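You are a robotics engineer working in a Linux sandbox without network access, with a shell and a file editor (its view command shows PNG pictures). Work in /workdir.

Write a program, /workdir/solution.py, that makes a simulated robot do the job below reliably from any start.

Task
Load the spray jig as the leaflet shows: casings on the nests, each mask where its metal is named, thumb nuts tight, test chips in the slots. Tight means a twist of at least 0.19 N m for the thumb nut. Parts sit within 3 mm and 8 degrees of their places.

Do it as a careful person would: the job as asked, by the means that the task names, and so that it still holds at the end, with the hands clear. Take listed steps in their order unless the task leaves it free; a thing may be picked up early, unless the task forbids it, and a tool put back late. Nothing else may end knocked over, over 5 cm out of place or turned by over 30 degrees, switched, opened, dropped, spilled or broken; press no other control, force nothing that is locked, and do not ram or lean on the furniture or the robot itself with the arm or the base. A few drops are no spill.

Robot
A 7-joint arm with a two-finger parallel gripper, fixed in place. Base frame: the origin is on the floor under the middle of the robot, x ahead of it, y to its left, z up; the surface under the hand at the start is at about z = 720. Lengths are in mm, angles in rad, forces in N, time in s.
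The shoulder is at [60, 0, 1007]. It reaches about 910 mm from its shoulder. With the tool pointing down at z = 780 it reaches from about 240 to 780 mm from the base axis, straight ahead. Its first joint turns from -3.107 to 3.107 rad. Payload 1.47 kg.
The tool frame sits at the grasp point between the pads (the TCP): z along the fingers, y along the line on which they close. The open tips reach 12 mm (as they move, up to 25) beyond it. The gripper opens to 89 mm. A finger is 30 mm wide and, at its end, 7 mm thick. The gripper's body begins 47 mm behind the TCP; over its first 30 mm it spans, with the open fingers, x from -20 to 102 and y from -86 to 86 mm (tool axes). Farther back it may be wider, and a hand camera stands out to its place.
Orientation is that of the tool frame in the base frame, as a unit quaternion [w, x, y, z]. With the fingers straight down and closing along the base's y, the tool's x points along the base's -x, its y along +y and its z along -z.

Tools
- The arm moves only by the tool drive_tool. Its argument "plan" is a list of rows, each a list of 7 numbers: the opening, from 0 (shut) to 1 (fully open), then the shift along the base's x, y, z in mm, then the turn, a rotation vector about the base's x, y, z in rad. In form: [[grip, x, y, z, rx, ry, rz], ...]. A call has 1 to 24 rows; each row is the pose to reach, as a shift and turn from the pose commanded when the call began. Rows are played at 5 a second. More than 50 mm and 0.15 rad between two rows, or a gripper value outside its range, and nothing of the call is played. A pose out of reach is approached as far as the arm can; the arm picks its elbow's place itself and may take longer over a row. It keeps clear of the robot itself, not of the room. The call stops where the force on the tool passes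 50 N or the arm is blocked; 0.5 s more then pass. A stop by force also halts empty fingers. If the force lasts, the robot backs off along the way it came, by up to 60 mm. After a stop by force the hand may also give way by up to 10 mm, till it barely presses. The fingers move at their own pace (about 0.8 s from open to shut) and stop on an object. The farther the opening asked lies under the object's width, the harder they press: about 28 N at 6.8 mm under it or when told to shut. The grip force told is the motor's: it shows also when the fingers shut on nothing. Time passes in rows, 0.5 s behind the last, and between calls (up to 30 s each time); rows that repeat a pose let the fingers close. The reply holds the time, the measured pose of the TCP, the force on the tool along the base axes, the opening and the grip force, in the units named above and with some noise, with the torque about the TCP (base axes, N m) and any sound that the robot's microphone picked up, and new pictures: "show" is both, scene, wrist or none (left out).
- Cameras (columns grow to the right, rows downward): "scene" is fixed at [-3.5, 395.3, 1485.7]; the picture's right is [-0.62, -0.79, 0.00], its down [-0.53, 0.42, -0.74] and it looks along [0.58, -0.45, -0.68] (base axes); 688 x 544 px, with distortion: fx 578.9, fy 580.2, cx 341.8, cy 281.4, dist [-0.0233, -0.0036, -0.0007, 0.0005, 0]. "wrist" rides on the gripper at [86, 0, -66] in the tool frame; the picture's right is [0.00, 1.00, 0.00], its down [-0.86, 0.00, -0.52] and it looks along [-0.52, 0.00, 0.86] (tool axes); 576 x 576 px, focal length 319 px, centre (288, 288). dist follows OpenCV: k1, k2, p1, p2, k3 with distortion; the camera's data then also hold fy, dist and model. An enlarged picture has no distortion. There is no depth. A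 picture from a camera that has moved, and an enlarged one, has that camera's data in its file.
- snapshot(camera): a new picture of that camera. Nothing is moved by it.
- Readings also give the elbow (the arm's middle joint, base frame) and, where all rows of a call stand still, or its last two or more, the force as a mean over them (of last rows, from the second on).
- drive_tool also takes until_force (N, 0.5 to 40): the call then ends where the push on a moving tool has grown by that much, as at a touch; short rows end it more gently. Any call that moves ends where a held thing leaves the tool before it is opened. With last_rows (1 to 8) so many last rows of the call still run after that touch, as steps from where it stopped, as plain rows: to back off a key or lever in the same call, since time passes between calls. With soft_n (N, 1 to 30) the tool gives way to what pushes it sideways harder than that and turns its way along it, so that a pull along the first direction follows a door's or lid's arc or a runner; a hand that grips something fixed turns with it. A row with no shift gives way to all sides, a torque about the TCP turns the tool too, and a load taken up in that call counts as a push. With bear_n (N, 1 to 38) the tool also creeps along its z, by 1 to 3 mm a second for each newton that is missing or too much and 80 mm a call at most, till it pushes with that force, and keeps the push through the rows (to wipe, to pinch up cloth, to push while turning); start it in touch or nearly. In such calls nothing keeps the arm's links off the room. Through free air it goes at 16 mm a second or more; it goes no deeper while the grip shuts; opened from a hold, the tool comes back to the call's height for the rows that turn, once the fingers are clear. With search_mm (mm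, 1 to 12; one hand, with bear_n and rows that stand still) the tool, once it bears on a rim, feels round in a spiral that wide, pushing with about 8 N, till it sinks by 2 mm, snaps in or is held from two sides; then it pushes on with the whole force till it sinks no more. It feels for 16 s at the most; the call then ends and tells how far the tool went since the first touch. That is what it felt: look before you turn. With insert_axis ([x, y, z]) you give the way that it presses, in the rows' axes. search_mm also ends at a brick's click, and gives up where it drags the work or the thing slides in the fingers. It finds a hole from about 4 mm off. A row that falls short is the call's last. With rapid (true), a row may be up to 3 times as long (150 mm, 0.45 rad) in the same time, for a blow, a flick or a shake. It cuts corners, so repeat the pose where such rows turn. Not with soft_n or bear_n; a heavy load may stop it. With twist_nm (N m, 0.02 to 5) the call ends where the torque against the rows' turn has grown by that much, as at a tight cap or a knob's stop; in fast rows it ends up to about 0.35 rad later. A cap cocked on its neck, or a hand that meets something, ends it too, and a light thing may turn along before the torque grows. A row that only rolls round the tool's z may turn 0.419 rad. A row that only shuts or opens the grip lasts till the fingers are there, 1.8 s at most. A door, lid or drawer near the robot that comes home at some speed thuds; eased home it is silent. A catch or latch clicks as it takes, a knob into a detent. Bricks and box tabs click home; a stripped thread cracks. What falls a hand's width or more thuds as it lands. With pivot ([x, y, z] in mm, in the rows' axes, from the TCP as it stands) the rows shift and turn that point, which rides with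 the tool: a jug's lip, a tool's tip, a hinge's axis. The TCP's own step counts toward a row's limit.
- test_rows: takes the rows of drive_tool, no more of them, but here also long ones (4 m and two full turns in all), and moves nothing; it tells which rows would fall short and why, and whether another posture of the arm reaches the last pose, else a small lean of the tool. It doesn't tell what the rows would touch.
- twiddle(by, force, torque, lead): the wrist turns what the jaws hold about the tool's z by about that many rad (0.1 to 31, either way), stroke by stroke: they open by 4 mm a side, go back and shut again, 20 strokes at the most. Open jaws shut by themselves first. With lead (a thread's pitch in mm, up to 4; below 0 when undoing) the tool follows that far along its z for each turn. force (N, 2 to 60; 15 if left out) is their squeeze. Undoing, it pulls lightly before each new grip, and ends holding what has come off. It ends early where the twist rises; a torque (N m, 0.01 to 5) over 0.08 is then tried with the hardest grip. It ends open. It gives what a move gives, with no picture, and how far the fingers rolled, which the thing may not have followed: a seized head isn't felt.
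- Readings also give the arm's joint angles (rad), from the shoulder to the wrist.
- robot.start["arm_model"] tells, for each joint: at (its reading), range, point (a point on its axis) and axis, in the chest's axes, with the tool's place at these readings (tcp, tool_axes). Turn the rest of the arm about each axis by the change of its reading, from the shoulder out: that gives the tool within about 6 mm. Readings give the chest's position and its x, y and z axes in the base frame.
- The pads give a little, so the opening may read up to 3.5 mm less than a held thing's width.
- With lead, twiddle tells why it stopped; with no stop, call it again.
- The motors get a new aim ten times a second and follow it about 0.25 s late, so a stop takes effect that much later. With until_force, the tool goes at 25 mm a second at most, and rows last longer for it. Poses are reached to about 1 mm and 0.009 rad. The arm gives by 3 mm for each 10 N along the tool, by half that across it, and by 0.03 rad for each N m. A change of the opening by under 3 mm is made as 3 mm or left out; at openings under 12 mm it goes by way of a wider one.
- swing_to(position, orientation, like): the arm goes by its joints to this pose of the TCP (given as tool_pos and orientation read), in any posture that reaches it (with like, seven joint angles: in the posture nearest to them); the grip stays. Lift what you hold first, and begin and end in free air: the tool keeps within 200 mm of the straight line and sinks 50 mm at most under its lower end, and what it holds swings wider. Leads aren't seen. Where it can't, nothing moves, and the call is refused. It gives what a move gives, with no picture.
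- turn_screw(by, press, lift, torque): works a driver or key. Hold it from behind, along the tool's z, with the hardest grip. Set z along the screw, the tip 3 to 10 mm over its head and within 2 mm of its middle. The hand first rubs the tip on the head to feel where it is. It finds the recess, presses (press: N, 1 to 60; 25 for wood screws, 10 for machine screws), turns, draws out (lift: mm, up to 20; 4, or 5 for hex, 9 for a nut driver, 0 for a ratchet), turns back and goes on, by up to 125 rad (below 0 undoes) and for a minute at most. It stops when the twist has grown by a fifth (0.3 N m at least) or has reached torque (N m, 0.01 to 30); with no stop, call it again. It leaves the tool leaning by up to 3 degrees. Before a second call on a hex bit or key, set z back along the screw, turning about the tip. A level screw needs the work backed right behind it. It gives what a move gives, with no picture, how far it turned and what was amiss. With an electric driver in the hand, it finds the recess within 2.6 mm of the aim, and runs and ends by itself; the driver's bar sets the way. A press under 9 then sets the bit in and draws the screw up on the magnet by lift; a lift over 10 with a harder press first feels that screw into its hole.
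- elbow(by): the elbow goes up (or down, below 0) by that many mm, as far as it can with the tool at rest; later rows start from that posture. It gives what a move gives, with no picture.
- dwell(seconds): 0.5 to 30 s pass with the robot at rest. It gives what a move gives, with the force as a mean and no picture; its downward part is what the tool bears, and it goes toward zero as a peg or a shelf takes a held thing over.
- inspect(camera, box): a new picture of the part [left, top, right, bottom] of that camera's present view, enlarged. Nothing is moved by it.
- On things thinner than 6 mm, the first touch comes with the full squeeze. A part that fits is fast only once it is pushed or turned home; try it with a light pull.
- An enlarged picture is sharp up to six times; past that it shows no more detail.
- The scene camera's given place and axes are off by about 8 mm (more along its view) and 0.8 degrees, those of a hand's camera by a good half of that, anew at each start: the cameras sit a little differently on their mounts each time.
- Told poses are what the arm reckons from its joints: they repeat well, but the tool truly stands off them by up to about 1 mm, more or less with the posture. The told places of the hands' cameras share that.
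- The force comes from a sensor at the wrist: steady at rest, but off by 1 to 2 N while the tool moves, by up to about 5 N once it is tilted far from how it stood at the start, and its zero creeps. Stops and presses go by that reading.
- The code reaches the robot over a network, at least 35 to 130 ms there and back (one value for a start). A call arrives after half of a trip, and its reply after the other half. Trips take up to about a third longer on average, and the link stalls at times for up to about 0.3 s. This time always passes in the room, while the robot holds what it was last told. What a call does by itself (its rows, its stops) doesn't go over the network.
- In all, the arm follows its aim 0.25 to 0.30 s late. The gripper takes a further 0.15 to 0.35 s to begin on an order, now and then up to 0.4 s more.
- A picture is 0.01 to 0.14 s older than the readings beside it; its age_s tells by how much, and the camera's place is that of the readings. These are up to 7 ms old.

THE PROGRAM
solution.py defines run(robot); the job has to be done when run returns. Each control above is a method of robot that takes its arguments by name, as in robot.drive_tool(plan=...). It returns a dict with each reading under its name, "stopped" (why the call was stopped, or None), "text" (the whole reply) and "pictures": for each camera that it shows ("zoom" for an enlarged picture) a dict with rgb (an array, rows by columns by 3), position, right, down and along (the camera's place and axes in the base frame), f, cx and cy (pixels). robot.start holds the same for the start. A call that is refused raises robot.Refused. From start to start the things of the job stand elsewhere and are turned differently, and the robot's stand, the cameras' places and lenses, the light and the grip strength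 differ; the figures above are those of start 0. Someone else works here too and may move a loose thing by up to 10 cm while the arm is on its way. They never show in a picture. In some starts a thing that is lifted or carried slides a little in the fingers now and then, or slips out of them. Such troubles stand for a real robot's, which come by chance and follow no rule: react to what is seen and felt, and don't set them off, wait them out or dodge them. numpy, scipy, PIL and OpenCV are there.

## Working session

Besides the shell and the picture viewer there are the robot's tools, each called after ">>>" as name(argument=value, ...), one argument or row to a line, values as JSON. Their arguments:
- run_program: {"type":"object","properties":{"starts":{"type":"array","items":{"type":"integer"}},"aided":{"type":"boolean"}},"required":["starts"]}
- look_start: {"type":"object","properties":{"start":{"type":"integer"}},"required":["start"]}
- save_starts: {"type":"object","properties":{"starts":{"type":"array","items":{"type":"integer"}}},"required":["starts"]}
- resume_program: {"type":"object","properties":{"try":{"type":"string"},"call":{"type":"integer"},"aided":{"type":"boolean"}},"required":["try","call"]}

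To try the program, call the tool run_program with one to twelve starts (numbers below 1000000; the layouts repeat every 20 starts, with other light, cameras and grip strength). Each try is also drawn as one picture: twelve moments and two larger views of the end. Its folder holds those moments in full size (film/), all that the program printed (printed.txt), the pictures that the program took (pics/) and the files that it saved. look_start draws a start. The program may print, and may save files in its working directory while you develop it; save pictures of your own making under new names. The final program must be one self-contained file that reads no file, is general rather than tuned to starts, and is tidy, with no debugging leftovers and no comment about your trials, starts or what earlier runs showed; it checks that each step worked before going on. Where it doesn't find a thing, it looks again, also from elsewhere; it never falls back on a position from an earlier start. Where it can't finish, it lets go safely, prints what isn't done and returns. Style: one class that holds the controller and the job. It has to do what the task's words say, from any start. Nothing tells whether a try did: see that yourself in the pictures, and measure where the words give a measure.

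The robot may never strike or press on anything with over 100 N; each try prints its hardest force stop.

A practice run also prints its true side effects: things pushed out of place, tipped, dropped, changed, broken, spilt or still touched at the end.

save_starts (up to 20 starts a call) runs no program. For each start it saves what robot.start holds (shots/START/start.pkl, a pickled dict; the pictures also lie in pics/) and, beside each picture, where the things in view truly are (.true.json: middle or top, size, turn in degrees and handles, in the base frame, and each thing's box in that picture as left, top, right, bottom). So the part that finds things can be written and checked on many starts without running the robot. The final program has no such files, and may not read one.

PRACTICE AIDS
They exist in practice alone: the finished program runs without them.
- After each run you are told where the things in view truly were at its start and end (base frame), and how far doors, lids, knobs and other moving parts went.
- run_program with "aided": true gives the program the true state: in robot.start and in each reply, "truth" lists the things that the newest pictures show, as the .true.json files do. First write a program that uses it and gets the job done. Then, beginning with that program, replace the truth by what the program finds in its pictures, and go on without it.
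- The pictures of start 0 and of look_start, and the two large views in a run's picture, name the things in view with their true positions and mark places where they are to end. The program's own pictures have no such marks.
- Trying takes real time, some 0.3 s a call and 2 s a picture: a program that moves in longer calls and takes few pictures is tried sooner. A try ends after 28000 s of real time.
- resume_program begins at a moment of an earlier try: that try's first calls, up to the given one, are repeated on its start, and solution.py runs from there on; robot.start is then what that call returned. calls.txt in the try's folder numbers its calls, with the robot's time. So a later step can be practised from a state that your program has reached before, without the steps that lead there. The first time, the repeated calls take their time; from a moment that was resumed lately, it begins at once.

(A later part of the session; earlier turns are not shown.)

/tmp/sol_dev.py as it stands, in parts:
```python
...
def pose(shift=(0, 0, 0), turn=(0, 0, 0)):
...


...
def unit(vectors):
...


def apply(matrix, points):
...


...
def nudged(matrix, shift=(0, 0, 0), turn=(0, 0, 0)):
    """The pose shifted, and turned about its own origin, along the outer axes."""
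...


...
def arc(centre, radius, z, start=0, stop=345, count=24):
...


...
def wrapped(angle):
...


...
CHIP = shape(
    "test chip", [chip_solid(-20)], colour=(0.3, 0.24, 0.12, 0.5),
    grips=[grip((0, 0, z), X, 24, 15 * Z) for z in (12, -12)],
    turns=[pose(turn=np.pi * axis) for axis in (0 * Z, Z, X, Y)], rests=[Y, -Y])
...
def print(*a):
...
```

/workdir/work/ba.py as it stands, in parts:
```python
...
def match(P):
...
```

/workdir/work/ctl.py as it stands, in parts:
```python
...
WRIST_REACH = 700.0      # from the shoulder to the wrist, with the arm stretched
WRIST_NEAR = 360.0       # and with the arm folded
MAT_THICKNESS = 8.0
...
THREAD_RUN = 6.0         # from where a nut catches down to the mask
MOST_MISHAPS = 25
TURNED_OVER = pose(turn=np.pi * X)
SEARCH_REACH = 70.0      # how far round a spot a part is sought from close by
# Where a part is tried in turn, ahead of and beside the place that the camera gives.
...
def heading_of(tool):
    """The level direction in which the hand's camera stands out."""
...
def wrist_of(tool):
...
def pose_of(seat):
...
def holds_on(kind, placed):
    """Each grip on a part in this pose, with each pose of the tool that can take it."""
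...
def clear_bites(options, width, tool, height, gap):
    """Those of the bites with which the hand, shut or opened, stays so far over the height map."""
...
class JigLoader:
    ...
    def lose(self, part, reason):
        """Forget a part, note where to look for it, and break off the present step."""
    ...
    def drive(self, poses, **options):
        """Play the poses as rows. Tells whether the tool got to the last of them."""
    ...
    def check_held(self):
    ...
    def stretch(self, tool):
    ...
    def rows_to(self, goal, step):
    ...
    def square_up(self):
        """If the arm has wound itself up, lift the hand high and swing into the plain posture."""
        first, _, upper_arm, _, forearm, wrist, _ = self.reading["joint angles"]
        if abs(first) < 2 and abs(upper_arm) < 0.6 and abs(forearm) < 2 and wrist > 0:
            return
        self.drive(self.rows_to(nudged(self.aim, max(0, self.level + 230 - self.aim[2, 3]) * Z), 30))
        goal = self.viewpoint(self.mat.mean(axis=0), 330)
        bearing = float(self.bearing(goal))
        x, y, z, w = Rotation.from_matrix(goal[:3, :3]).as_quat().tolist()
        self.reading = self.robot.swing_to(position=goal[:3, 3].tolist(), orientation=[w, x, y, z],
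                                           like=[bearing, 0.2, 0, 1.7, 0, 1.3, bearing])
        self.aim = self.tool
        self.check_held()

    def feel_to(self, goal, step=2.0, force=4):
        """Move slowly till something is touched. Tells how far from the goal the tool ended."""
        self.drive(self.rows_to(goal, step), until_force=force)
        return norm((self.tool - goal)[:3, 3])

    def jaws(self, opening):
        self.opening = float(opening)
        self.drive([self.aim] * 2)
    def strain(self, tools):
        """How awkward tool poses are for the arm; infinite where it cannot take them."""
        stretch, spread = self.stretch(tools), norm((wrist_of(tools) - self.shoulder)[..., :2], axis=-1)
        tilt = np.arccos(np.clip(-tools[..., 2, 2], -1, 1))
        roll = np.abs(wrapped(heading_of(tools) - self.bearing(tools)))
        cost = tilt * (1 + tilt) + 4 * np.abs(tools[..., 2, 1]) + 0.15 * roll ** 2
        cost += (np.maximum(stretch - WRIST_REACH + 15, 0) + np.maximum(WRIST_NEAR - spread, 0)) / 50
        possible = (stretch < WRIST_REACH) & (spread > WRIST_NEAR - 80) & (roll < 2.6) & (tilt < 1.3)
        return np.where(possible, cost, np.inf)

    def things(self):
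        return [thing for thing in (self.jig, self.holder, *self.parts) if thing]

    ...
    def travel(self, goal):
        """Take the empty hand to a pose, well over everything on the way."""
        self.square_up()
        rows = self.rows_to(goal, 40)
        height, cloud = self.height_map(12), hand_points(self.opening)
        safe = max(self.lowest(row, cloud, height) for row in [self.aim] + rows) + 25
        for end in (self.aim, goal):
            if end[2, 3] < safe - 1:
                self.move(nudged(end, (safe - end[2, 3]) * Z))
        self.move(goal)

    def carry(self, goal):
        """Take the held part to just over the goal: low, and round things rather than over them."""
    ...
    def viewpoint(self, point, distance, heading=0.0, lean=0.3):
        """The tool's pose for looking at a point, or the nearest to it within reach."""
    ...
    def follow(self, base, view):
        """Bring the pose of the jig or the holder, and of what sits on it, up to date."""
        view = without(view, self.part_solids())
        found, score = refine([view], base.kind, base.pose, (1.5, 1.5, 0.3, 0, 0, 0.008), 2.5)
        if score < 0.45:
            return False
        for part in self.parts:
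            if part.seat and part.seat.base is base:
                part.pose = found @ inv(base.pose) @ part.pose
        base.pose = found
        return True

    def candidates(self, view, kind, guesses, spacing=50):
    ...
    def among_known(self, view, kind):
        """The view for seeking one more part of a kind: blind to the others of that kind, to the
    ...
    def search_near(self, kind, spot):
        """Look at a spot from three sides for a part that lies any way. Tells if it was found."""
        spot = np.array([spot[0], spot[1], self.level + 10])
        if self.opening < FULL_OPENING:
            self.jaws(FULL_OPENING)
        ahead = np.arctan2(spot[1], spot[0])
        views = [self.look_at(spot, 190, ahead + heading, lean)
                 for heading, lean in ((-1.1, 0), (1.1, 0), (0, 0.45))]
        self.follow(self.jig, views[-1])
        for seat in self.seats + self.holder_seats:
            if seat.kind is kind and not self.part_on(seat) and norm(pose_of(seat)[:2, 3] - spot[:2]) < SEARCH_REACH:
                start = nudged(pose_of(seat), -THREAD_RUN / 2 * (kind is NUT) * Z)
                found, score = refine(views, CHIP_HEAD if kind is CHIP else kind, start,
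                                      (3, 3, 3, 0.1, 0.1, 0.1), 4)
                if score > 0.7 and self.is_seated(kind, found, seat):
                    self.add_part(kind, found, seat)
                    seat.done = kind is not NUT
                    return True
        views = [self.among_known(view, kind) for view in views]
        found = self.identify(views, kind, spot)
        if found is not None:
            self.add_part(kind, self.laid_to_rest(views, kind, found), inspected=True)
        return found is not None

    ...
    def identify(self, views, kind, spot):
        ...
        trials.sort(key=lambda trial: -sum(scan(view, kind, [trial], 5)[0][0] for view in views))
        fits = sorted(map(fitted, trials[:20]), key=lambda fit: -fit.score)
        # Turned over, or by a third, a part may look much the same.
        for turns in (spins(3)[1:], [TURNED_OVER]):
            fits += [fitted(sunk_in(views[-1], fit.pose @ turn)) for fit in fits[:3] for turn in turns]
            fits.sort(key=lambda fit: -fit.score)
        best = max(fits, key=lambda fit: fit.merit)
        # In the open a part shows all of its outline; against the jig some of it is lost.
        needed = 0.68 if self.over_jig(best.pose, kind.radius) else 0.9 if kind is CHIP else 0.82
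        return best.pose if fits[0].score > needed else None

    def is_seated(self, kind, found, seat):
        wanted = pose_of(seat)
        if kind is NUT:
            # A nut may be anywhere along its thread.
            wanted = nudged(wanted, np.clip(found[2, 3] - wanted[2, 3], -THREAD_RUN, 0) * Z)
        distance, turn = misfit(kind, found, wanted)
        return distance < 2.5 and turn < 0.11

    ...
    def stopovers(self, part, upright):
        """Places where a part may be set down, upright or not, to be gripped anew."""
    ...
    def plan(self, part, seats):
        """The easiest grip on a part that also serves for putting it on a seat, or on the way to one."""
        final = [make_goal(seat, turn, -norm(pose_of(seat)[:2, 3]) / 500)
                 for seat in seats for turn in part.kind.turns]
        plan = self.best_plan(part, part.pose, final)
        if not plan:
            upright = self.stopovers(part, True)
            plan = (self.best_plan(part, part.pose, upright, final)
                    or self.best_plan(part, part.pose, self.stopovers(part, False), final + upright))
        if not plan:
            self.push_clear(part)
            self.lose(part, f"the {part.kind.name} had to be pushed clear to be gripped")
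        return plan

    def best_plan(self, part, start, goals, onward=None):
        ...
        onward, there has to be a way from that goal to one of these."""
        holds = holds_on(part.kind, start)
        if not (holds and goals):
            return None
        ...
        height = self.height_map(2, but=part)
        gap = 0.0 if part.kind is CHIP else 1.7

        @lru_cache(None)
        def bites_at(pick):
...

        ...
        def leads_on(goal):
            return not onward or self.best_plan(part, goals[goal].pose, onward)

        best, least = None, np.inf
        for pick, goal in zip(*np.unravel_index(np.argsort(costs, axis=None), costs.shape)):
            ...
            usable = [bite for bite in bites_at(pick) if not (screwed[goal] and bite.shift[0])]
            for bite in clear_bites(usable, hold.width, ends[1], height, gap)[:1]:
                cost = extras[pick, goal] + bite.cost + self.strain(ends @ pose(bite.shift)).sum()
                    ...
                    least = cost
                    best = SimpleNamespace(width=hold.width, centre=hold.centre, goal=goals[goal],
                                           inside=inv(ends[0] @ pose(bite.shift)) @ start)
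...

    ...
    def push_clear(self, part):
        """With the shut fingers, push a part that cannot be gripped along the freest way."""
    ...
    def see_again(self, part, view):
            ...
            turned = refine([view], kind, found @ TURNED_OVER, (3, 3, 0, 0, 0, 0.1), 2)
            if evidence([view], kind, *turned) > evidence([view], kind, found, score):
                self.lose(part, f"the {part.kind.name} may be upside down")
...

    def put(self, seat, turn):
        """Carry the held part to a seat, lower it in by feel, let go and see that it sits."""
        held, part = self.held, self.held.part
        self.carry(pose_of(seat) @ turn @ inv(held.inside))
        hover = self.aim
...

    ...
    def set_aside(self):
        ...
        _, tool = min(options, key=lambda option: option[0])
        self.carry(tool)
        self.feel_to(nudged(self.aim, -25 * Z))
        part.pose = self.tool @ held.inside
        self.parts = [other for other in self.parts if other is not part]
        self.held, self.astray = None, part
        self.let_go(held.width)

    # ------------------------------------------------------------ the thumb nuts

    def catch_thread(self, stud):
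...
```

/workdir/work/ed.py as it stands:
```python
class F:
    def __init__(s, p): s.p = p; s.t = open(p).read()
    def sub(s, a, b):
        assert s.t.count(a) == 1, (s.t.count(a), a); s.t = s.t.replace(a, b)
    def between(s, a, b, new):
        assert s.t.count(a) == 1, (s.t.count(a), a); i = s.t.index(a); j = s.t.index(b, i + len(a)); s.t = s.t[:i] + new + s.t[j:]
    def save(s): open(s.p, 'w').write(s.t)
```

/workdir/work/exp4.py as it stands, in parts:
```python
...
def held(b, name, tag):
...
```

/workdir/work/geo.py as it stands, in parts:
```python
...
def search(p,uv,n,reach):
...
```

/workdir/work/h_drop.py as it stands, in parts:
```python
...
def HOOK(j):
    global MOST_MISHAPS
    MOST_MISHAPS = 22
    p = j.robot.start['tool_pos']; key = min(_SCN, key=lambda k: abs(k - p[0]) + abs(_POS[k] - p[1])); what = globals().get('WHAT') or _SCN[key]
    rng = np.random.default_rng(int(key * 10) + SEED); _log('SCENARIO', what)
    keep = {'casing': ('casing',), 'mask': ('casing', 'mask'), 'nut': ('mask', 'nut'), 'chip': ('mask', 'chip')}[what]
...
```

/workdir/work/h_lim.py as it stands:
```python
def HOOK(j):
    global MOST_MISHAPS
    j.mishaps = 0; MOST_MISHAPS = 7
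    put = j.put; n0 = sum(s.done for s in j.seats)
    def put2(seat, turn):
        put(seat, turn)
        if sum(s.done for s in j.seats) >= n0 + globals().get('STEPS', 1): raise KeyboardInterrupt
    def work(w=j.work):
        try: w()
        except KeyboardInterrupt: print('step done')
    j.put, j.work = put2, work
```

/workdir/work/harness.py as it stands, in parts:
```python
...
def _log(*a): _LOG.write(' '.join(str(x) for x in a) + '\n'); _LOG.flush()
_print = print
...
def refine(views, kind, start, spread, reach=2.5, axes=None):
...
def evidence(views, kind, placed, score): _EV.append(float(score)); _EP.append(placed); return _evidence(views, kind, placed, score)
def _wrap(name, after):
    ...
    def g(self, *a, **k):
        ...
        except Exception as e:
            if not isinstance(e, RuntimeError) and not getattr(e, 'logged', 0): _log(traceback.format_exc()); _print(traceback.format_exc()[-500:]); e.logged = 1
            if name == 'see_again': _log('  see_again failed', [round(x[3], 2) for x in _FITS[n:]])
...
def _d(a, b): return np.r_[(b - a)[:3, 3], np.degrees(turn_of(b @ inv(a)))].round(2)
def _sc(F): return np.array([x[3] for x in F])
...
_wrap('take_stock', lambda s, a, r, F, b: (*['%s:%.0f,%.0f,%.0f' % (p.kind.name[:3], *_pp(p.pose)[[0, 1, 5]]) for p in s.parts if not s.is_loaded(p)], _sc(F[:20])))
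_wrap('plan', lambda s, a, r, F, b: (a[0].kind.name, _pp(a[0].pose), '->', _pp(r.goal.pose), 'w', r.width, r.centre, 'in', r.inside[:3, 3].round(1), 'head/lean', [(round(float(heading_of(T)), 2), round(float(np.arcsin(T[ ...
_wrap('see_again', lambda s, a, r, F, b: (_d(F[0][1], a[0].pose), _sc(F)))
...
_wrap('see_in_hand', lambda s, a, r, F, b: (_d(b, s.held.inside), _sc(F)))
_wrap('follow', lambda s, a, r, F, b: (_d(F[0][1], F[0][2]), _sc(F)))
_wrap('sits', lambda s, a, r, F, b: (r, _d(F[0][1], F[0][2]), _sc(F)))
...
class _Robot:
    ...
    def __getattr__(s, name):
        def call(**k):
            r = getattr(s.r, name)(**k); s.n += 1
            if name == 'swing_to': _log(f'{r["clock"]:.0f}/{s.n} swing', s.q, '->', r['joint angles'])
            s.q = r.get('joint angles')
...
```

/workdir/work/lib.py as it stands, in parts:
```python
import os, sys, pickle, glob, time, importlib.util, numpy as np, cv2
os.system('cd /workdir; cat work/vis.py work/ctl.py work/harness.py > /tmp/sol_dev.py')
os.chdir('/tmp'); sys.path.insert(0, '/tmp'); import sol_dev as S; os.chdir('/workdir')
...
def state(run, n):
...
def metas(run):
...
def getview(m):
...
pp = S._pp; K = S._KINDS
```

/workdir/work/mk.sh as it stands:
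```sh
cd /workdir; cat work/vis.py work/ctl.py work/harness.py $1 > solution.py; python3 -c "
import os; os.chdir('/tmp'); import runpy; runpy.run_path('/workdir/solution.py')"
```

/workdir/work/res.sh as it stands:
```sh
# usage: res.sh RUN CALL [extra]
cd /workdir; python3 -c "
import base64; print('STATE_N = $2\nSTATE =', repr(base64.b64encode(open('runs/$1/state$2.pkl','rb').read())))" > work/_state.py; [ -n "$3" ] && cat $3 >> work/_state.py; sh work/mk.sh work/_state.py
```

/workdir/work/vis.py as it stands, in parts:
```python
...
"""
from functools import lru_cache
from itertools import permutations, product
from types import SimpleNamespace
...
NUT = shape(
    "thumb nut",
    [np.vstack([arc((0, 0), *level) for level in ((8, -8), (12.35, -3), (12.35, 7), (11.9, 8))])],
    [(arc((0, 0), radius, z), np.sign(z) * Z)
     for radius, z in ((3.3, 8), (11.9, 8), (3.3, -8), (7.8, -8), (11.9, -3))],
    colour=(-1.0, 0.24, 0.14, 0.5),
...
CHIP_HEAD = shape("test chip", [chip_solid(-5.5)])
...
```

View /workdir/work/v.png

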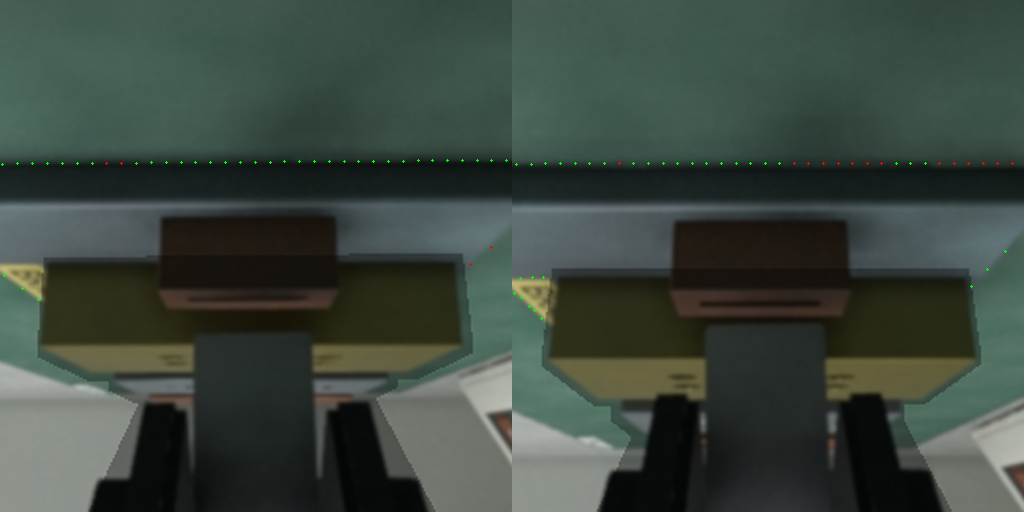

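```bash
cd /workdir && python3 - <<'EOF'
import sys; sys.path.insert(0, 'work')
from ed import F
c = F('work/ctl.py')
c.sub('''        found, score = refine([view], base.kind, base.pose, (1.5, 1.5, 0.3, 0, 0, 0.008), 2.5)
        if score < 0.45:
            return False
''', '''        fits = [refine([view], base.kind, nudged(base.pose, shift), (1.5, 1.5, 0.3, 0, 0, 0.008), 2.5)
                for shift in (0 * X, *arc((0, 0), 3, 0, 0, 300, 6))]
        found, score = max(fits, key=lambda fit: fit[1] - 0.01 * norm((fit[0] - base.pose)[:3, 3]))
        if score < 0.45:
            return
''')
c.sub('''        base.pose = found
        return True
''', '''        base.pose = found
''')
c.between('''        stretch, spread = self.stretch(tools)''', '''    def things(self):''',
'''        stretch, out = self.stretch(tools), (wrist_of(tools) - self.shoulder) * (1, 1, 0)
        spread = norm(out, axis=-1)
        tilt = np.arccos(np.clip(-tools[..., 2, 2], -1, 1))
        roll = np.abs(wrapped(heading_of(tools) - self.bearing(tools)))
        cost = tilt * (1 + tilt) + 4 * np.abs(tools[..., 2, 1]) + 0.15 * roll ** 2
        cost += (np.maximum(stretch - WRIST_REACH + 15, 0) + np.maximum(WRIST_NEAR - spread, 0)) / 50
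        # Fingers in line with the forearm may flip the wrist, and a low camera sees badly.
        cost += 6 * np.maximum((tools[..., :3, 2] * unit(out)).sum(axis=-1) - 0.4, 0)
        cost += 8 * np.maximum(-tools[..., 2, 0] - 0.4, 0)
        possible = (stretch < WRIST_REACH) & (spread > WRIST_NEAR - 80) & (roll < 2.6) & (tilt < 1.3)
        return np.where(possible, cost, np.inf)

''')
c.between('''        self.drive(self.rows_to(nudged(self.aim, max(0, self.level + 230''', '''    def feel_to(''',
'''        self.drive(self.rows_to(nudged(self.aim, max(0, self.level + 230 - self.aim[2, 3]) * Z), 30))
        goal = self.viewpoint(self.mat.mean(axis=0), 330)
        bearing = float(self.bearing(goal))
        x, y, z, w = Rotation.from_matrix(goal[:3, :3]).as_quat().tolist()
        for _ in range(3):
            try:
                self.reading = self.robot.swing_to(position=goal[:3, 3].tolist(), orientation=[w, x, y, z],
                                                   like=[bearing, 0.2, 0, 1.7, 0, 1.3, bearing])
                self.aim = self.tool
                self.check_held()
                return
            except self.robot.Refused:
                # A flipped wrist can turn back where the fingers are in line with the forearm.
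                self.drive(self.rows_to(nudged(goal, 60 * X, -0.6 * Y), 30))

''')
c.sub('''        self.carry(tool)
        self.feel_to(nudged(self.aim, -25 * Z))
''', '''        try:
            self.carry(tool)
        except RuntimeError:
            # If the arm cannot get there, the part is lowered where it is.
            if not self.held:
                raise
        fall = apply(self.tool @ held.inside, part.kind.points)[:, 2].min() - self.level
        self.feel_to(nudged(self.aim, -(fall + MAT_THICKNESS + 4) * Z))
''')
c.sub("0.9 if kind is CHIP else 0.82", "0.87 if kind is CHIP else 0.82")
c.sub('''            if evidence([view], kind, *turned) > evidence([view], kind, found, score):''',
      '''            if turned[1] > 0.85 and evidence([view], kind, *turned) > evidence([view], kind, found, score):''')
c.sub("return distance < 2.5 and turn < 0.11", "return distance < 2.5 and turn < 0.13")
c.save()
h = F('work/harness.py')
h.sub("_wrap('follow', lambda s, a, r, F, b: (_d(F[0][1], F[0][2]), _sc(F)))", "_wrap('follow', lambda s, a, r, F, b: (_d(F[0][1], a[0].pose), _sc(F)[[0, _sc(F).argmax()]]))")
h.sub("if not isinstance(e, RuntimeError) and not getattr(e, 'logged', 0): _log(traceback.format_exc()); _print(traceback.format_exc()[-500:]); e.logged = 1",
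      "if not isinstance(e, (RuntimeError, KeyboardInterrupt, _R.Refused)) and not getattr(e, 'logged', 0): _log(traceback.format_exc()); _print(traceback.format_exc()[-300:]); e.logged = 1")
h.sub("            r = getattr(s.r, name)(**k); s.n += 1\n", "            try: r = getattr(s.r, name)(**k)\n            except s.Refused as e: _log('REFUSED', name, s.q, e); raise\n            s.n += 1\n")
h.save()
EOF
grep -n "self.follow(" work/ctl.py; grep -E "plan test|lower_in" runs/025_start100/log.txt | cut -c1-210 | tail -22 | awk '/plan/{print; n=0} /lower_in/{if(n++<1 || $3=="True")print}'; sh work/res.sh 027_start16 592 work/h_lim.py
```

```text
185:        self.follow(self.jig, view)
623:            self.follow(self.holder, view)
665:        self.follow(self.jig, views[-1])
950:                self.follow(seat.base, self.look())
155/95 lower_in True [ 0.35 -0.36  0.38] [-0.3, -0.4, 0.6]
160/100 plan test chip [510.2 229.1 749.6   0.    0.   89.9] -> [ 629.8 -242.7  759.     0.     0.    -0.3] w 24 [ 0.  0. 12.] in [ 0.  -0.  28.9] head/lean [(-0.0, -0.0), (-1.58, -0.0)]
201/122 plan test chip [ 542.3  -44.1  734.5  -72.9    0.9 -106.9] -> [631.3  32.  759.1   0.    0.  179.7] w 24 [ 0.  0. 12.] in [-11.5  -0.   28.4] head/lean [(-0.3, -0.0), (-1.58, 1.27)]
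233/141 plan test chip [ 539.9  -43.5  730.7  -89.4    1.2 -109.2] -> [ 630.  -242.8  759.   180.     0.   179.8] w 24 [  0.   0. -12.] in [-7.5 -0.  36. ] head/lean [(-0.33, 1.2), (-1.57, -0.38)]
279/164 plan test chip [ 553.9   23.3  737.7 -106.7  -15.    49.7] -> [ 629.9 -242.8  759.2  180.     0.    -0.3] w 24 [  0.   0. -12.] in [-0.2 -0.  30.5] head/lean [(-0.7, -0.39), (-1.58, 0.88)]
319/187 plan test chip [ 638.3 -124.9  764.4  101.4  -15.7   47.4] -> [ 630.  -242.6  759.3  180.     0.    -0.2] w 24 [  0.   0. -12.] in [-8.1 -0.  39.2] head/lean [(-0.74, 0.98), (-1.57, -0.33)]
342/202 lower_in False [-0.06 -0.8  12.77] [0.7, -0.5, -0.2]
366/227 lower_in True [ 0.76 -0.31  0.42] [-0.3, -3.5, 6.3]
386/242 plan test chip [510.5 279.4 749.6   0.    0.   89.7] -> [631.5  31.  759.4   0.    0.  179.7] w 24 [ 0.  0. 12.] in [ 0.   0.  28.9] head/lean [(-0.01, -0.0), (1.56, -0.0)]
429/264 plan test chip [ 539.5 -196.4  728.6  -90.     0.    81.3] -> [631.4  31.5 759.    0.    0.  179.7] w 24 [ 0.  0. 12.] in [-3.6 -0.  34.5] head/lean [(-0.15, 0.8), (1.57, -0.77)]
549/333 plan test chip [566.3 132.4 728.6 -90.   -0.   89.9] -> [630.8  32.  758.7   0.    0.  179.7] w 24 [ 0.  0. 12.] in [-3.6  0.  34.5] head/lean [(-0.0, 0.8), (1.57, -0.77)]
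579/354 lower_in False [ 0.06 -0.82 13.16] [-0.3, -1.3, -0.3]
616/396 lower_in True [ 0.34 -0.03  2.72] [0.4, -0.6, -1.3]
```

>>> resume_program(
  try="027_start16",
  call=592,
)

```text
start 16: the program ran to its end; ended at 1449 s after 82 calls; force stops 0; side effects: none; picture: runs/028_start16/film.png
truly, at the start (base frame, mm): white casing middle [725.0, 290.0, 735.0], turned -82.0 degrees; white casing middle [725.0, 220.0, 735.0], turned -100.0 degrees; white casing middle [655.0, 290.0, 735.0], turned -87.0 degrees; white casing middle [655.0, 220.0, 735.0], turned 82.0 degrees; white casing middle [585.0, 290.0, 735.0], turned 95.0 degrees; white casing middle [585.0, 220.0, 735.0], turned 86.0 degrees; brass spray mask middle [665.0, -402.0, 739.0], turned -88.0 degrees; steel spray mask middle [665.0, -487.0, 739.0], turned -92.0 degrees; copper spray mask middle [665.0, -317.0, 739.0], turned -89.0 degrees; test chip middle [510.0, 280.0, 751.0], turned -90.0 degrees; test chip middle [510.0, 230.0, 751.0], turned -90.0 degrees; thumb nut middle [540.0, -315.0, 736.0], turned -90.0 degrees; thumb nut middle [540.0, -377.0, 736.0], turned -90.0 degrees; thumb nut middle [540.0, -439.0, 736.0], turned -90.0 degrees
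truly, at the end (base frame, mm): white casing middle [657.0, -105.0, 750.0], turned -90.0 degrees; white casing middle [658.0, -20.0, 750.0], turned -90.0 degrees; white casing middle [657.0, -191.0, 750.0], turned -91.0 degrees; white casing middle [602.0, -105.0, 750.0], turned 89.0 degrees; white casing middle [602.0, -20.0, 750.0], turned 90.0 degrees; white casing middle [602.0, -190.0, 750.0], turned 90.0 degrees; brass spray mask middle [630.0, -20.0, 749.0], turned -91.0 degrees; steel spray mask middle [630.0, -105.0, 749.0], turned -91.0 degrees; copper spray mask middle [630.0, -190.0, 749.0], turned -90.0 degrees; test chip middle [630.0, 32.0, 760.0], turned 0.0 degrees; test chip middle [630.0, -242.0, 760.0], turned 180.0 degrees; thumb nut middle [629.0, -190.0, 768.0], turned -143.0 degrees; thumb nut middle [630.0, -105.0, 768.0], turned -136.0 degrees; thumb nut middle [630.0, -20.0, 768.0], turned -134.0 degrees; spray jig middle [625.0, -105.0, 747.0], turned -90.0 degrees; spray jig board middle [625.0, -95.0, 733.0], turned -90.0 degrees
Trying again: the arm fell short of a pose
Trying again: a test chip is off its place
step done
The jig is loaded.
```

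```bash
cd /workdir && grep -v "sits True" runs/028_start16/log.txt | cut -c1-235 | head -60
```

```text
1309/595 follow [ 0.12 -0.7  -0.11  0.    0.   -0.  ] [0.97 0.97]
1309/595 check_jig [-0.422, -0.019, 0.213, 2.485, 0.394, 0.253, -0.574]
@ 595 transfer
1309/595 plan test chip [630.4 108.8 729.4 -90.    0.  120.7] -> [631.4  32.  759.8   0.    0.  179.6] w 24 [ 0.  0. 12.] in [-3.6  0.  34.5] head/lean [(0.54, 0.8), (1.56, -0.77)]
1314/598 see_again [-0.02  0.44  0.    0.    0.   -0.16] [0.98 0.98]
1318/601 feel_to [-0.31  0.33  2.93] [-0.6, -0.4, -0.7]
1321/603 pick op 24.1 18.6 err [-0.37  0.    1.06  0.29 -0.18  0.2 ]
1335/607 drive SHORT [-3.02  0.55 -0.54  3.66  0.68 12.88] [0.258, 1.471, 0.799, 0.442, 1.672, -1.634, 1.974] [-0.3, 0.6, -1.4] clock: 1335.4 | tool_pos: [628.4, 60.1, 811.6] | orientation: [0.268, 0.585, 0.734, -0.216] | contact_force
1336/608 drive SHORT [-3.52  0.05  0.46  3.76  0.45 12.53] [0.255, 1.47, 0.803, 0.447, 1.672, -1.637, 1.983] [-0.3, 0.8, -1.2] clock: 1336.2 | tool_pos: [627.9, 59.6, 812.6] | orientation: [0.268, 0.588, 0.732, -0.215] | contact_force:
## Trying again: the arm fell short of a pose
@ 608 recover
1338/609 drive SHORT [ -1.7   -0.2  -76.53  -0.12  -0.32   0.1 ] [0.293, 1.351, 0.599, 0.398, 1.881, -1.672, 1.873] [-0.3, 0.4, -1.3] clock: 1337.5 | tool_pos: [626.2, 59.4, 881.4] | orientation: [0.271, 0.588, 0.732, -0.214] | contact
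REFUSED swing_to [0.293, 1.351, 0.599, 0.398, 1.881, -1.672, 1.873] it found no way there; nothing moved
1338/610 drive SHORT [  5.61 155.98 -97.88 -78.83  63.59  77.02] [0.278, 1.33, 0.607, 0.433, 1.895, -1.669, 1.895] [-0.3, 0.7, -1.1] clock: 1338.5 | tool_pos: [625.3, 59.2, 882.2] | orientation: [0.264, 0.595, 0.73, -0.21] | contact_fo
REFUSED swing_to [0.278, 1.33, 0.607, 0.433, 1.895, -1.669, 1.895] it found no way there; nothing moved
1340/611 drive SHORT [  5.01 154.68 -96.98 -78.58  63.72  76.57] [0.274, 1.326, 0.613, 0.438, 1.894, -1.672, 1.902] [-0.3, 0.6, -1.2] clock: 1339.5 | tool_pos: [624.7, 57.9, 883.1] | orientation: [0.264, 0.598, 0.727, -0.21] | contact_
REFUSED swing_to [0.274, 1.326, 0.613, 0.438, 1.894, -1.672, 1.902] it found no way there; nothing moved
1340/612 drive SHORT [  4.31 154.78 -95.68 -77.44  63.19  76.76] [0.264, 1.319, 0.628, 0.447, 1.897, -1.674, 1.909] [-0.3, 0.6, -1.2] clock: 1340.4 | tool_pos: [624.0, 58.0, 884.4] | orientation: [0.257, 0.603, 0.727, -0.205] | contact
1350/615 drive SHORT [   5.03  -32.84    1.7    52.09    0.83 -111.85] [0.007, 1.426, 1.225, 0.428, 1.946, -1.606, -0.145] [0.1, 0.4, -0.2] clock: 1349.9 | tool_pos: [615.6, 87.5, 814.3] | orientation: [-0.021, -0.273, 0.962, -0.002] |
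1351/616 drive SHORT [   4.53  -32.44    1.7    51.58    1.39 -110.71] [0.003, 1.424, 1.229, 0.442, 1.943, -1.607, -0.159] [0.2, 0.2, -0.1] clock: 1350.8 | tool_pos: [615.1, 87.9, 814.3] | orientation: [-0.023, -0.284, 0.959, -0.003] |
1357/618 feel_to [-0.1  -0.1   9.84] [0.1, 0.3, -0.4]
1361/620 set_aside [617.   89.4 740.2 -46.2   0.1 -57.3]
1366/624 drive SHORT [  -1.4    -0.53 -126.13   -0.05   -0.01    0.06] [-0.072, 1.401, 1.356, 0.583, 1.843, -1.641, -0.079] [-0.1, 0.3, -0.2] clock: 1366.5 | tool_pos: [613.3, 86.9, 831.8] | orientation: [-0.022, -0.284, 0.959, -0.004]
1371/625 swing [-0.072, 1.401, 1.356, 0.583, 1.843, -1.641, -0.079] -> [-0.496, -0.077, 0.278, 2.182, 0.129, 0.745, -0.297]
1382/631 swing [-0.574, 0.38, 0.805, 1.705, -0.295, 1.178, -0.932] -> [-0.501, -0.077, 0.284, 2.18, 0.124, 0.745, -0.291]
1384/633 follow [-1.15  0.09 -0.1   0.    0.    0.03] [0.8  0.88]
1384/633 search_near test chip True (array([630. ,  32.6, 758.4,  -3. ,  -2.8,  -1.2]), True)
1386/635 follow [ 1.09  0.04  0.41  0.    0.   -0.05] [0.95 0.95]
1386/635 sits False [-0.15 -0.39  0.04  0.25  0.6  -0.73] [0.43]
## Trying again: a test chip is off its place
@ 635 recover
1400/643 swing [-0.686, 0.426, 0.84, 1.665, -0.333, 1.199, -0.923] -> [-0.452, -0.077, 0.236, 2.183, 0.12, 0.744, -0.286]
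1402/645 follow [-0.9  -0.31 -0.38  0.    0.    0.03] [0.95 0.95]
1402/645 identify test chip [631.  33. 738.] [621.   91.8 730.6  90.5   1.2 124.2] [ 0.98  0.3  -0.02]
1402/645 laid_to_rest [621.1  92.  729.4  90.    0.  124.2] [0.96 0.98]
1402/645 search_near test chip True (array([621.1,  92. , 729.4,  90. ,   0. , 124.2]), False)
1409/647 follow [ 1.16  0.37  0.3   0.    0.   -0.05] [0.96 0.96]
1409/647 check_jig [-0.557, -0.023, 0.349, 2.485, 0.403, 0.255, -0.579]
@ 647 transfer
1409/647 plan test chip [621.1  92.  729.4  90.    0.  124.2] -> [631.7  32.2 760.1   0.    0.   -0.5] w 24 [ 0.  0. 12.] in [-1.6  0.  32.4] head/lean [(0.6, -0.48), (-1.58, 1.09)]
1414/650 see_again [-2.19 -1.17  0.   -0.    0.   -0.02] [0.77 0.77]
1418/653 feel_to [0.09 0.32 2.67] [-0.4, 0.6, 0.9]
1422/655 pick op 24.1 19.7 err [ 0.05  0.    0.65 -0.    0.1   0.06]
1432/660 see_in_hand [-1.2   0.39  0.71  0.87  0.36 -0.44] [0.98 0.56 0.61 0.6  0.6  0.93]
1432/661 follow [-1.24 -1.07 -0.62  0.    0.    0.01] [0.96 0.96]
1437/664 lower_in True [ 0.27  0.29 -1.36] [-1.0, 0.6, 1.5]
## step done
## The jig is loaded.
cpu 9
```

```bash
cd /workdir && python3 - <<'EOF'
import sys; sys.path.insert(0, 'work')
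from ed import F
c = F('work/ctl.py')
c.sub("cost += 6 * np.maximum((tools", "cost += 15 * np.maximum((tools")
c.between('''        for _ in range(3):
            try:
                self.reading = self.robot.swing_to(''', '''    def feel_to(''',
'''        with suppress(self.robot.Refused):
            self.reading = self.robot.swing_to(position=goal[:3, 3].tolist(), orientation=[w, x, y, z],
                                               like=[bearing, 0.2, 0, 1.7, 0, 1.3, bearing])
            self.aim = self.tool

''')
c.sub('''        self.square_up()
        held, part = self.held, self.held.part
''', '''        held, part = self.held, self.held.part
''')
c.sub('''        gap = 0.0 if part.kind is CHIP else 1.7
''', '''        # A chip may lie flat, and is then taken with the finger tips pressed to the ground.
        gap = -0.8 if part.kind is CHIP else 1.7
''')
c.sub("clear_bites(usable, hold.width, ends[1], height, gap)[:1]", "clear_bites(usable, hold.width, ends[1], height, abs(gap))[:1]")
c.sub('''        self.follow(self.jig, views[-1])
''', '''        self.follow(self.jig, views[-1])
        views = [self.among_known(view, kind) for view in views]
''')
c.sub('''                    return True
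        views = [self.among_known(view, kind) for view in views]
''', '''                    return True
''')
c.sub("if score > 0.7 and self.is_seated(kind, found, seat):", "if score > 0.75 and self.is_seated(kind, found, seat):")
c.save()
v = F('work/vis.py'); v.sub("from functools import lru_cache\n", "from contextlib import suppress\nfrom functools import lru_cache\n"); v.save()
EOF
cd work; cat > t13.py <<'EOF'
from lib import *
import re
# seat tests of search_near, plain and among_known
for run in sys.argv[1:]:
    M = metas(run); ks = sorted(M); sts = sorted(int(re.search(r'state(\d+)', f)[1]) for f in glob.glob(f'runs/{run}/state*.pkl'))
    for l in open(f'runs/{run}/log.txt'):
        m = re.match(r'\d+/(\d+) search_near (.*?) True \(array\(\[(.*?)\]\), True', l)
        if not m: continue
        n = int(m[1]); kind = K[m[2]]; at = np.array(eval(m[3])[:3]); j = state(run, max(s for s in sts if s <= n)); j.bare = []
        j.parts = [SimpleNamespace(kind=K[a], pose=b, seat=None) for a, b in M[n]['parts']]; j.jig.pose = M[min([k for k in ks if k > n] or [n])]['jig']
        seat = min((s for s in j.seats + j.holder_seats if s.kind is kind), key=lambda s: norm(pose_of(s)[:3, 3] - at))
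        vs = [getview(M[k]) for k in ks if k <= n][-3:]; start = nudged(pose_of(seat), -3 * (kind is NUT) * Z)
        print(run, n, kind.name, [round(float(refine(v, CHIP_HEAD if kind is CHIP else kind, start, (3, 3, 3, .1, .1, .1), 4)[1]), 2) for v in (vs, [j.among_known(x, kind) for x in vs])])
EOF
python3 t13.py 028_start16 027_start27 025_start100 025_start103 025_start104 025_start106 021_start15 021_start12 2>&1 | tail -20
cat > t14.py <<'EOF'
from lib import *
j = state('027_start16', 592); j.bare = []
part = [p for p in j.parts if p.inspected][0]; seats = [s for s in j.seats if s.kind is CHIP and not s.done]
P0 = part.pose
for yaw in np.arange(0, 3.1, 0.4):
  for sh in ((0, 0, 0), (-110, -200, 0), (100, -420, 0)):
    part.pose = nudged(P0, sh, yaw * Z); plan = j.plan(part, seats)
    print('%.1f' % yaw, pp(plan.goal.pose)[:3], [(round(float(heading_of(T)), 2), round(float(np.arcsin(T[2, 0])), 2)) for T in (part.pose @ inv(plan.inside), plan.goal.pose @ inv(plan.inside))], end=' ')
  print()
EOF
python3 t14.py 2>&1 | grep -v Warn
```

```text
028_start16 633 test chip [0.72, 0.16]
027_start27 434 test chip [0.91, 0.59]
025_start100 240 test chip [0.89, 0.62]
025_start100 409 test chip [0.88, 0.67]
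025_start106 105 steel mask [0.97, 0.95]
021_start15 246 steel mask [0.94, 0.94]
021_start12 136 casing [0.99, 0.99]
021_start12 550 test chip [0.88, 0.7]
0.0 [631.3  32.7 760. ] [(0.54, 0.72), (1.56, -0.85)] 0.0 [631.3  32.7 760. ] [(0.54, 1.2), (1.56, -0.37)] 0.0 [631.3  32.7 760. ] [(0.54, 1.2), (1.56, -0.37)] 
0.4 [631.3  32.7 760. ] [(0.94, -0.48), (-1.58, 1.09)] 0.4 [631.3  32.7 760. ] [(0.94, 1.2), (1.56, -0.37)] Traceback (most recent call last):
  File "/tmp/sol_dev.py", line 1548, in g
    try: r = f(self, *a, **k)
             ~^^^^^^^^^^^^^^^
  File "/tmp/sol_dev.py", line 1255, in plan
    self.push_clear(part)
    ~~~~~~~~~~~~~~~^^^^^^
  File "/tmp/sol_dev.py", line 1553, in g
    msg = after(self, a, r, _FITS[n:], before)
  File "/tmp/sol_dev.py", line 1563, in <lambda>
    _wrap('push_clear', lambda s, a, r, F, b: (_pp(a[0].pose), _pp(s.tool)))
                                                                   ^^^^^^
  File "/tmp/sol_dev.py", line 684, in tool
    w, x, y, z = self.reading["orientation"]
                 ~~~~~~~~~~~~^^^^^^^^^^^^^^^
KeyError: 'orientation'

During handling of the above exception, another exception occurred:

Traceback (most recent call last):
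  File "/workdir/work/t14.py", line 7, in <module>
    part.pose = nudged(P0, sh, yaw * Z); plan = j.plan(part, seats)
                                                ~~~~~~^^^^^^^^^^^^^
  File "/tmp/sol_dev.py", line 1550, in g
    if not isinstance(e, (RuntimeError, KeyboardInterrupt, _R.Refused)) and not getattr(e, 'logged', 0): _log(traceback.format_exc()); _print(traceback.format_exc()[-300:]); e.logged = 1
                                                           ^^^^^^^^^^
AttributeError: 'types.SimpleNamespace' object has no attribute 'Refused'
```

```bash
cd /workdir && python3 - <<'EOF'
import sys; sys.path.insert(0, 'work')
from ed import F
c = F('work/ctl.py')
c.sub("if score > 0.75 and self.is_seated(kind, found, seat):", "if score > 0.52 and self.is_seated(kind, found, seat):")
c.between('''        plan = self.best_plan(part, part.pose, final)
''', '''        holds = holds_on(part.kind, start)''',
'''        upright, lying = self.stopovers(part, True), self.stopovers(part, False)
        for limit, (goals, onward) in product(
                (EASY_PLAN, np.inf), ((final, None), (upright, final), (lying, final + upright))):
            plan = self.best_plan(part, part.pose, goals, limit, onward)
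            if plan:
                return plan
        self.push_clear(part)
        self.lose(part, f"the {part.kind.name} had to be pushed clear to be gripped")

    def best_plan(self, part, start, goals, limit, onward=None):
        """The easiest way, costing less than the limit, to take a part from the pose start to one
        of the goals, or None. With onward, there has to be a way from that goal to one of these."""
''')
c.sub("self.best_plan(part, goals[goal].pose, onward)", "self.best_plan(part, goals[goal].pose, onward, limit)")
c.sub("best, least = None, np.inf", "best, least = None, limit")
c.sub("best = SimpleNamespace(width=hold.width, centre=hold.centre, goal=goals[goal],", "best = SimpleNamespace(width=hold.width, centre=hold.centre, goal=goals[goal], cost=cost,")
c.sub('''MOST_MISHAPS = 25
''', '''MOST_MISHAPS = 25
EASY_PLAN = 6.0          # a plan that costs more gives way to one with a stopover
''')
c.save()
h = F('work/harness.py'); h.sub("'w', r.width, r.centre,", "'c %.1f' % r.cost, r.width, r.centre,"); h.save()
EOF
cd work; sed -i 's/(100, -420, 0)/(60, -10, 0)/; s/for sh in ((0, 0, 0), /for sh in (/; s/print(.%.1f. % yaw, pp(plan.goal.pose)\[:3\]/print("%.1f c%.1f" % (yaw, plan.cost), pp(plan.goal.pose)[:3].round()/' t14.py; time python3 t14.py 2>&1 | grep -v Warn | tail -12
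cat > t15.py <<'EOF'
from lib import *
import re
for run in sys.argv[1:]:
    out = []
    for l in open(f'runs/{run}/log.txt'):
        m = re.match(r'\d+/(\d+) plan (.*?) \[(.*?)\]', l)
        if not m: continue
        j = state(run, int(m[1])); j.bare = []; at = np.array([float(x) for x in m[3].split()[:3]])
        part = min(j.parts, key=lambda p: norm(p.pose[:3, 3] - at)); t = time.time()
        plan = j.plan(part, [s for s in j.seats if s.kind is part.kind and not s.done])
        out.append('%s %.1f%s(%.2f %.2f)' % (m[2][:3], plan.cost, '' if plan.goal.seat.base else '*', *[np.arcsin(T[2, 0]) for T in (part.pose @ inv(plan.inside), plan.goal.pose @ inv(plan.inside))]))
    print(run, *out)
EOF
python3 t15.py 027_start34 027_start29
```

```text
0.0 c4.9 [631.  33. 760.] [(0.54, 1.2), (1.56, -0.37)] 0.0 c0.9 [665. 109. 729.] [(0.54, -0.0), (-0.52, -0.0)] 
0.4 c4.3 [631.  33. 760.] [(0.94, 1.2), (1.56, -0.37)] 0.4 c5.8 [631.  33. 760.] [(0.94, 0.96), (1.56, -0.61)] 
0.8 c5.0 [631.  33. 760.] [(-1.81, -0.48), (-1.58, 1.09)] 0.8 c5.2 [631.  33. 760.] [(1.34, -0.48), (-1.58, 1.09)] 
1.2 c4.8 [631.  33. 760.] [(-1.41, -0.48), (-1.58, 1.09)] 1.2 c4.9 [631.  33. 760.] [(-1.41, 1.12), (-1.58, -0.45)] 
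1.6 c4.5 [631.  33. 760.] [(-1.01, 1.2), (-1.58, -0.37)] 1.6 c4.3 [631.  33. 760.] [(-1.01, 1.2), (-1.58, -0.37)] 
2.0 c5.9 [631.  33. 760.] [(2.54, -0.48), (-1.58, 1.09)] 2.0 c4.2 [631.  33. 760.] [(-0.61, 1.2), (-1.58, -0.37)] 
2.4 c0.9 [504. -95. 729.] [(-0.21, -0.0), (0.52, 0.0)] 2.4 c0.9 [665. 109. 729.] [(-0.21, -0.0), (-0.52, 0.0)] 
2.8 c0.9 [504. -95. 729.] [(0.19, -0.0), (0.52, 0.0)] 2.8 c0.9 [665. 109. 729.] [(0.19, -0.0), (-0.52, 0.0)] 
027_start34 cas -0.4(-0.00 -0.00) cas -0.5(-0.00 -0.00) cas -0.3(0.08 0.08) cas -0.5(-0.00 -0.00) cas -0.3(-0.00 -0.00) cas 0.2(0.16 0.16) cop -1.2(-0.00 -0.00) cop 1.9(0.07 0.08) cop -1.2(-0.00 0.00) cop -1.2(-0.00 0.00) bra -0.5(0.16 0.16) ste 0.7(0.40 0.40) thu -1.3(-0.00 -0.00) thu -1.2(-0.00 -0.00) thu -1.2(-0.00 -0.00) tes -0.9(-0.00 -0.00) tes -0.7(-0.00 -0.00) tes -0.6(-0.00 -0.00)
027_start29 cas -0.4(-0.00 -0.00) cas -0.4(-0.00 -0.00) cas -0.3(0.08 0.08) cas -0.5(-0.00 -0.00) cas -0.4(-0.00 -0.00) cas 0.2(0.16 0.16) cop -1.2(-0.00 -0.00) cop -0.0(-0.00 0.00) bra -0.5(0.16 0.16) ste 0.7(0.40 0.40) thu -1.3(-0.00 -0.00) thu -1.2(-0.00 -0.00) thu -1.2(-0.00 -0.00) tes -1.0(-0.00 -0.00) tes -0.7(-0.00 -0.00)
real	0m12.866s
user	0m12.731s
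sys	0m0.322s
```

```bash
cd /workdir && sed -i 's/MOST_MISHAPS = 22/MOST_MISHAPS = globals().get("LIMIT", 13)/; s/rng = np.random.default_rng(int(key \* 10) + SEED)/rng = np.random.default_rng(int(abs(p[0] * 10) + abs(p[1] * 1000)) + SEED)/' work/h_drop.py && (cat work/h_drop.py; echo "WHAT='mask'; DROPS=3; QUIET=1; SEED=2") > work/_x.py && sh work/mk.sh work/_x.py
```

```text
(no output)
```

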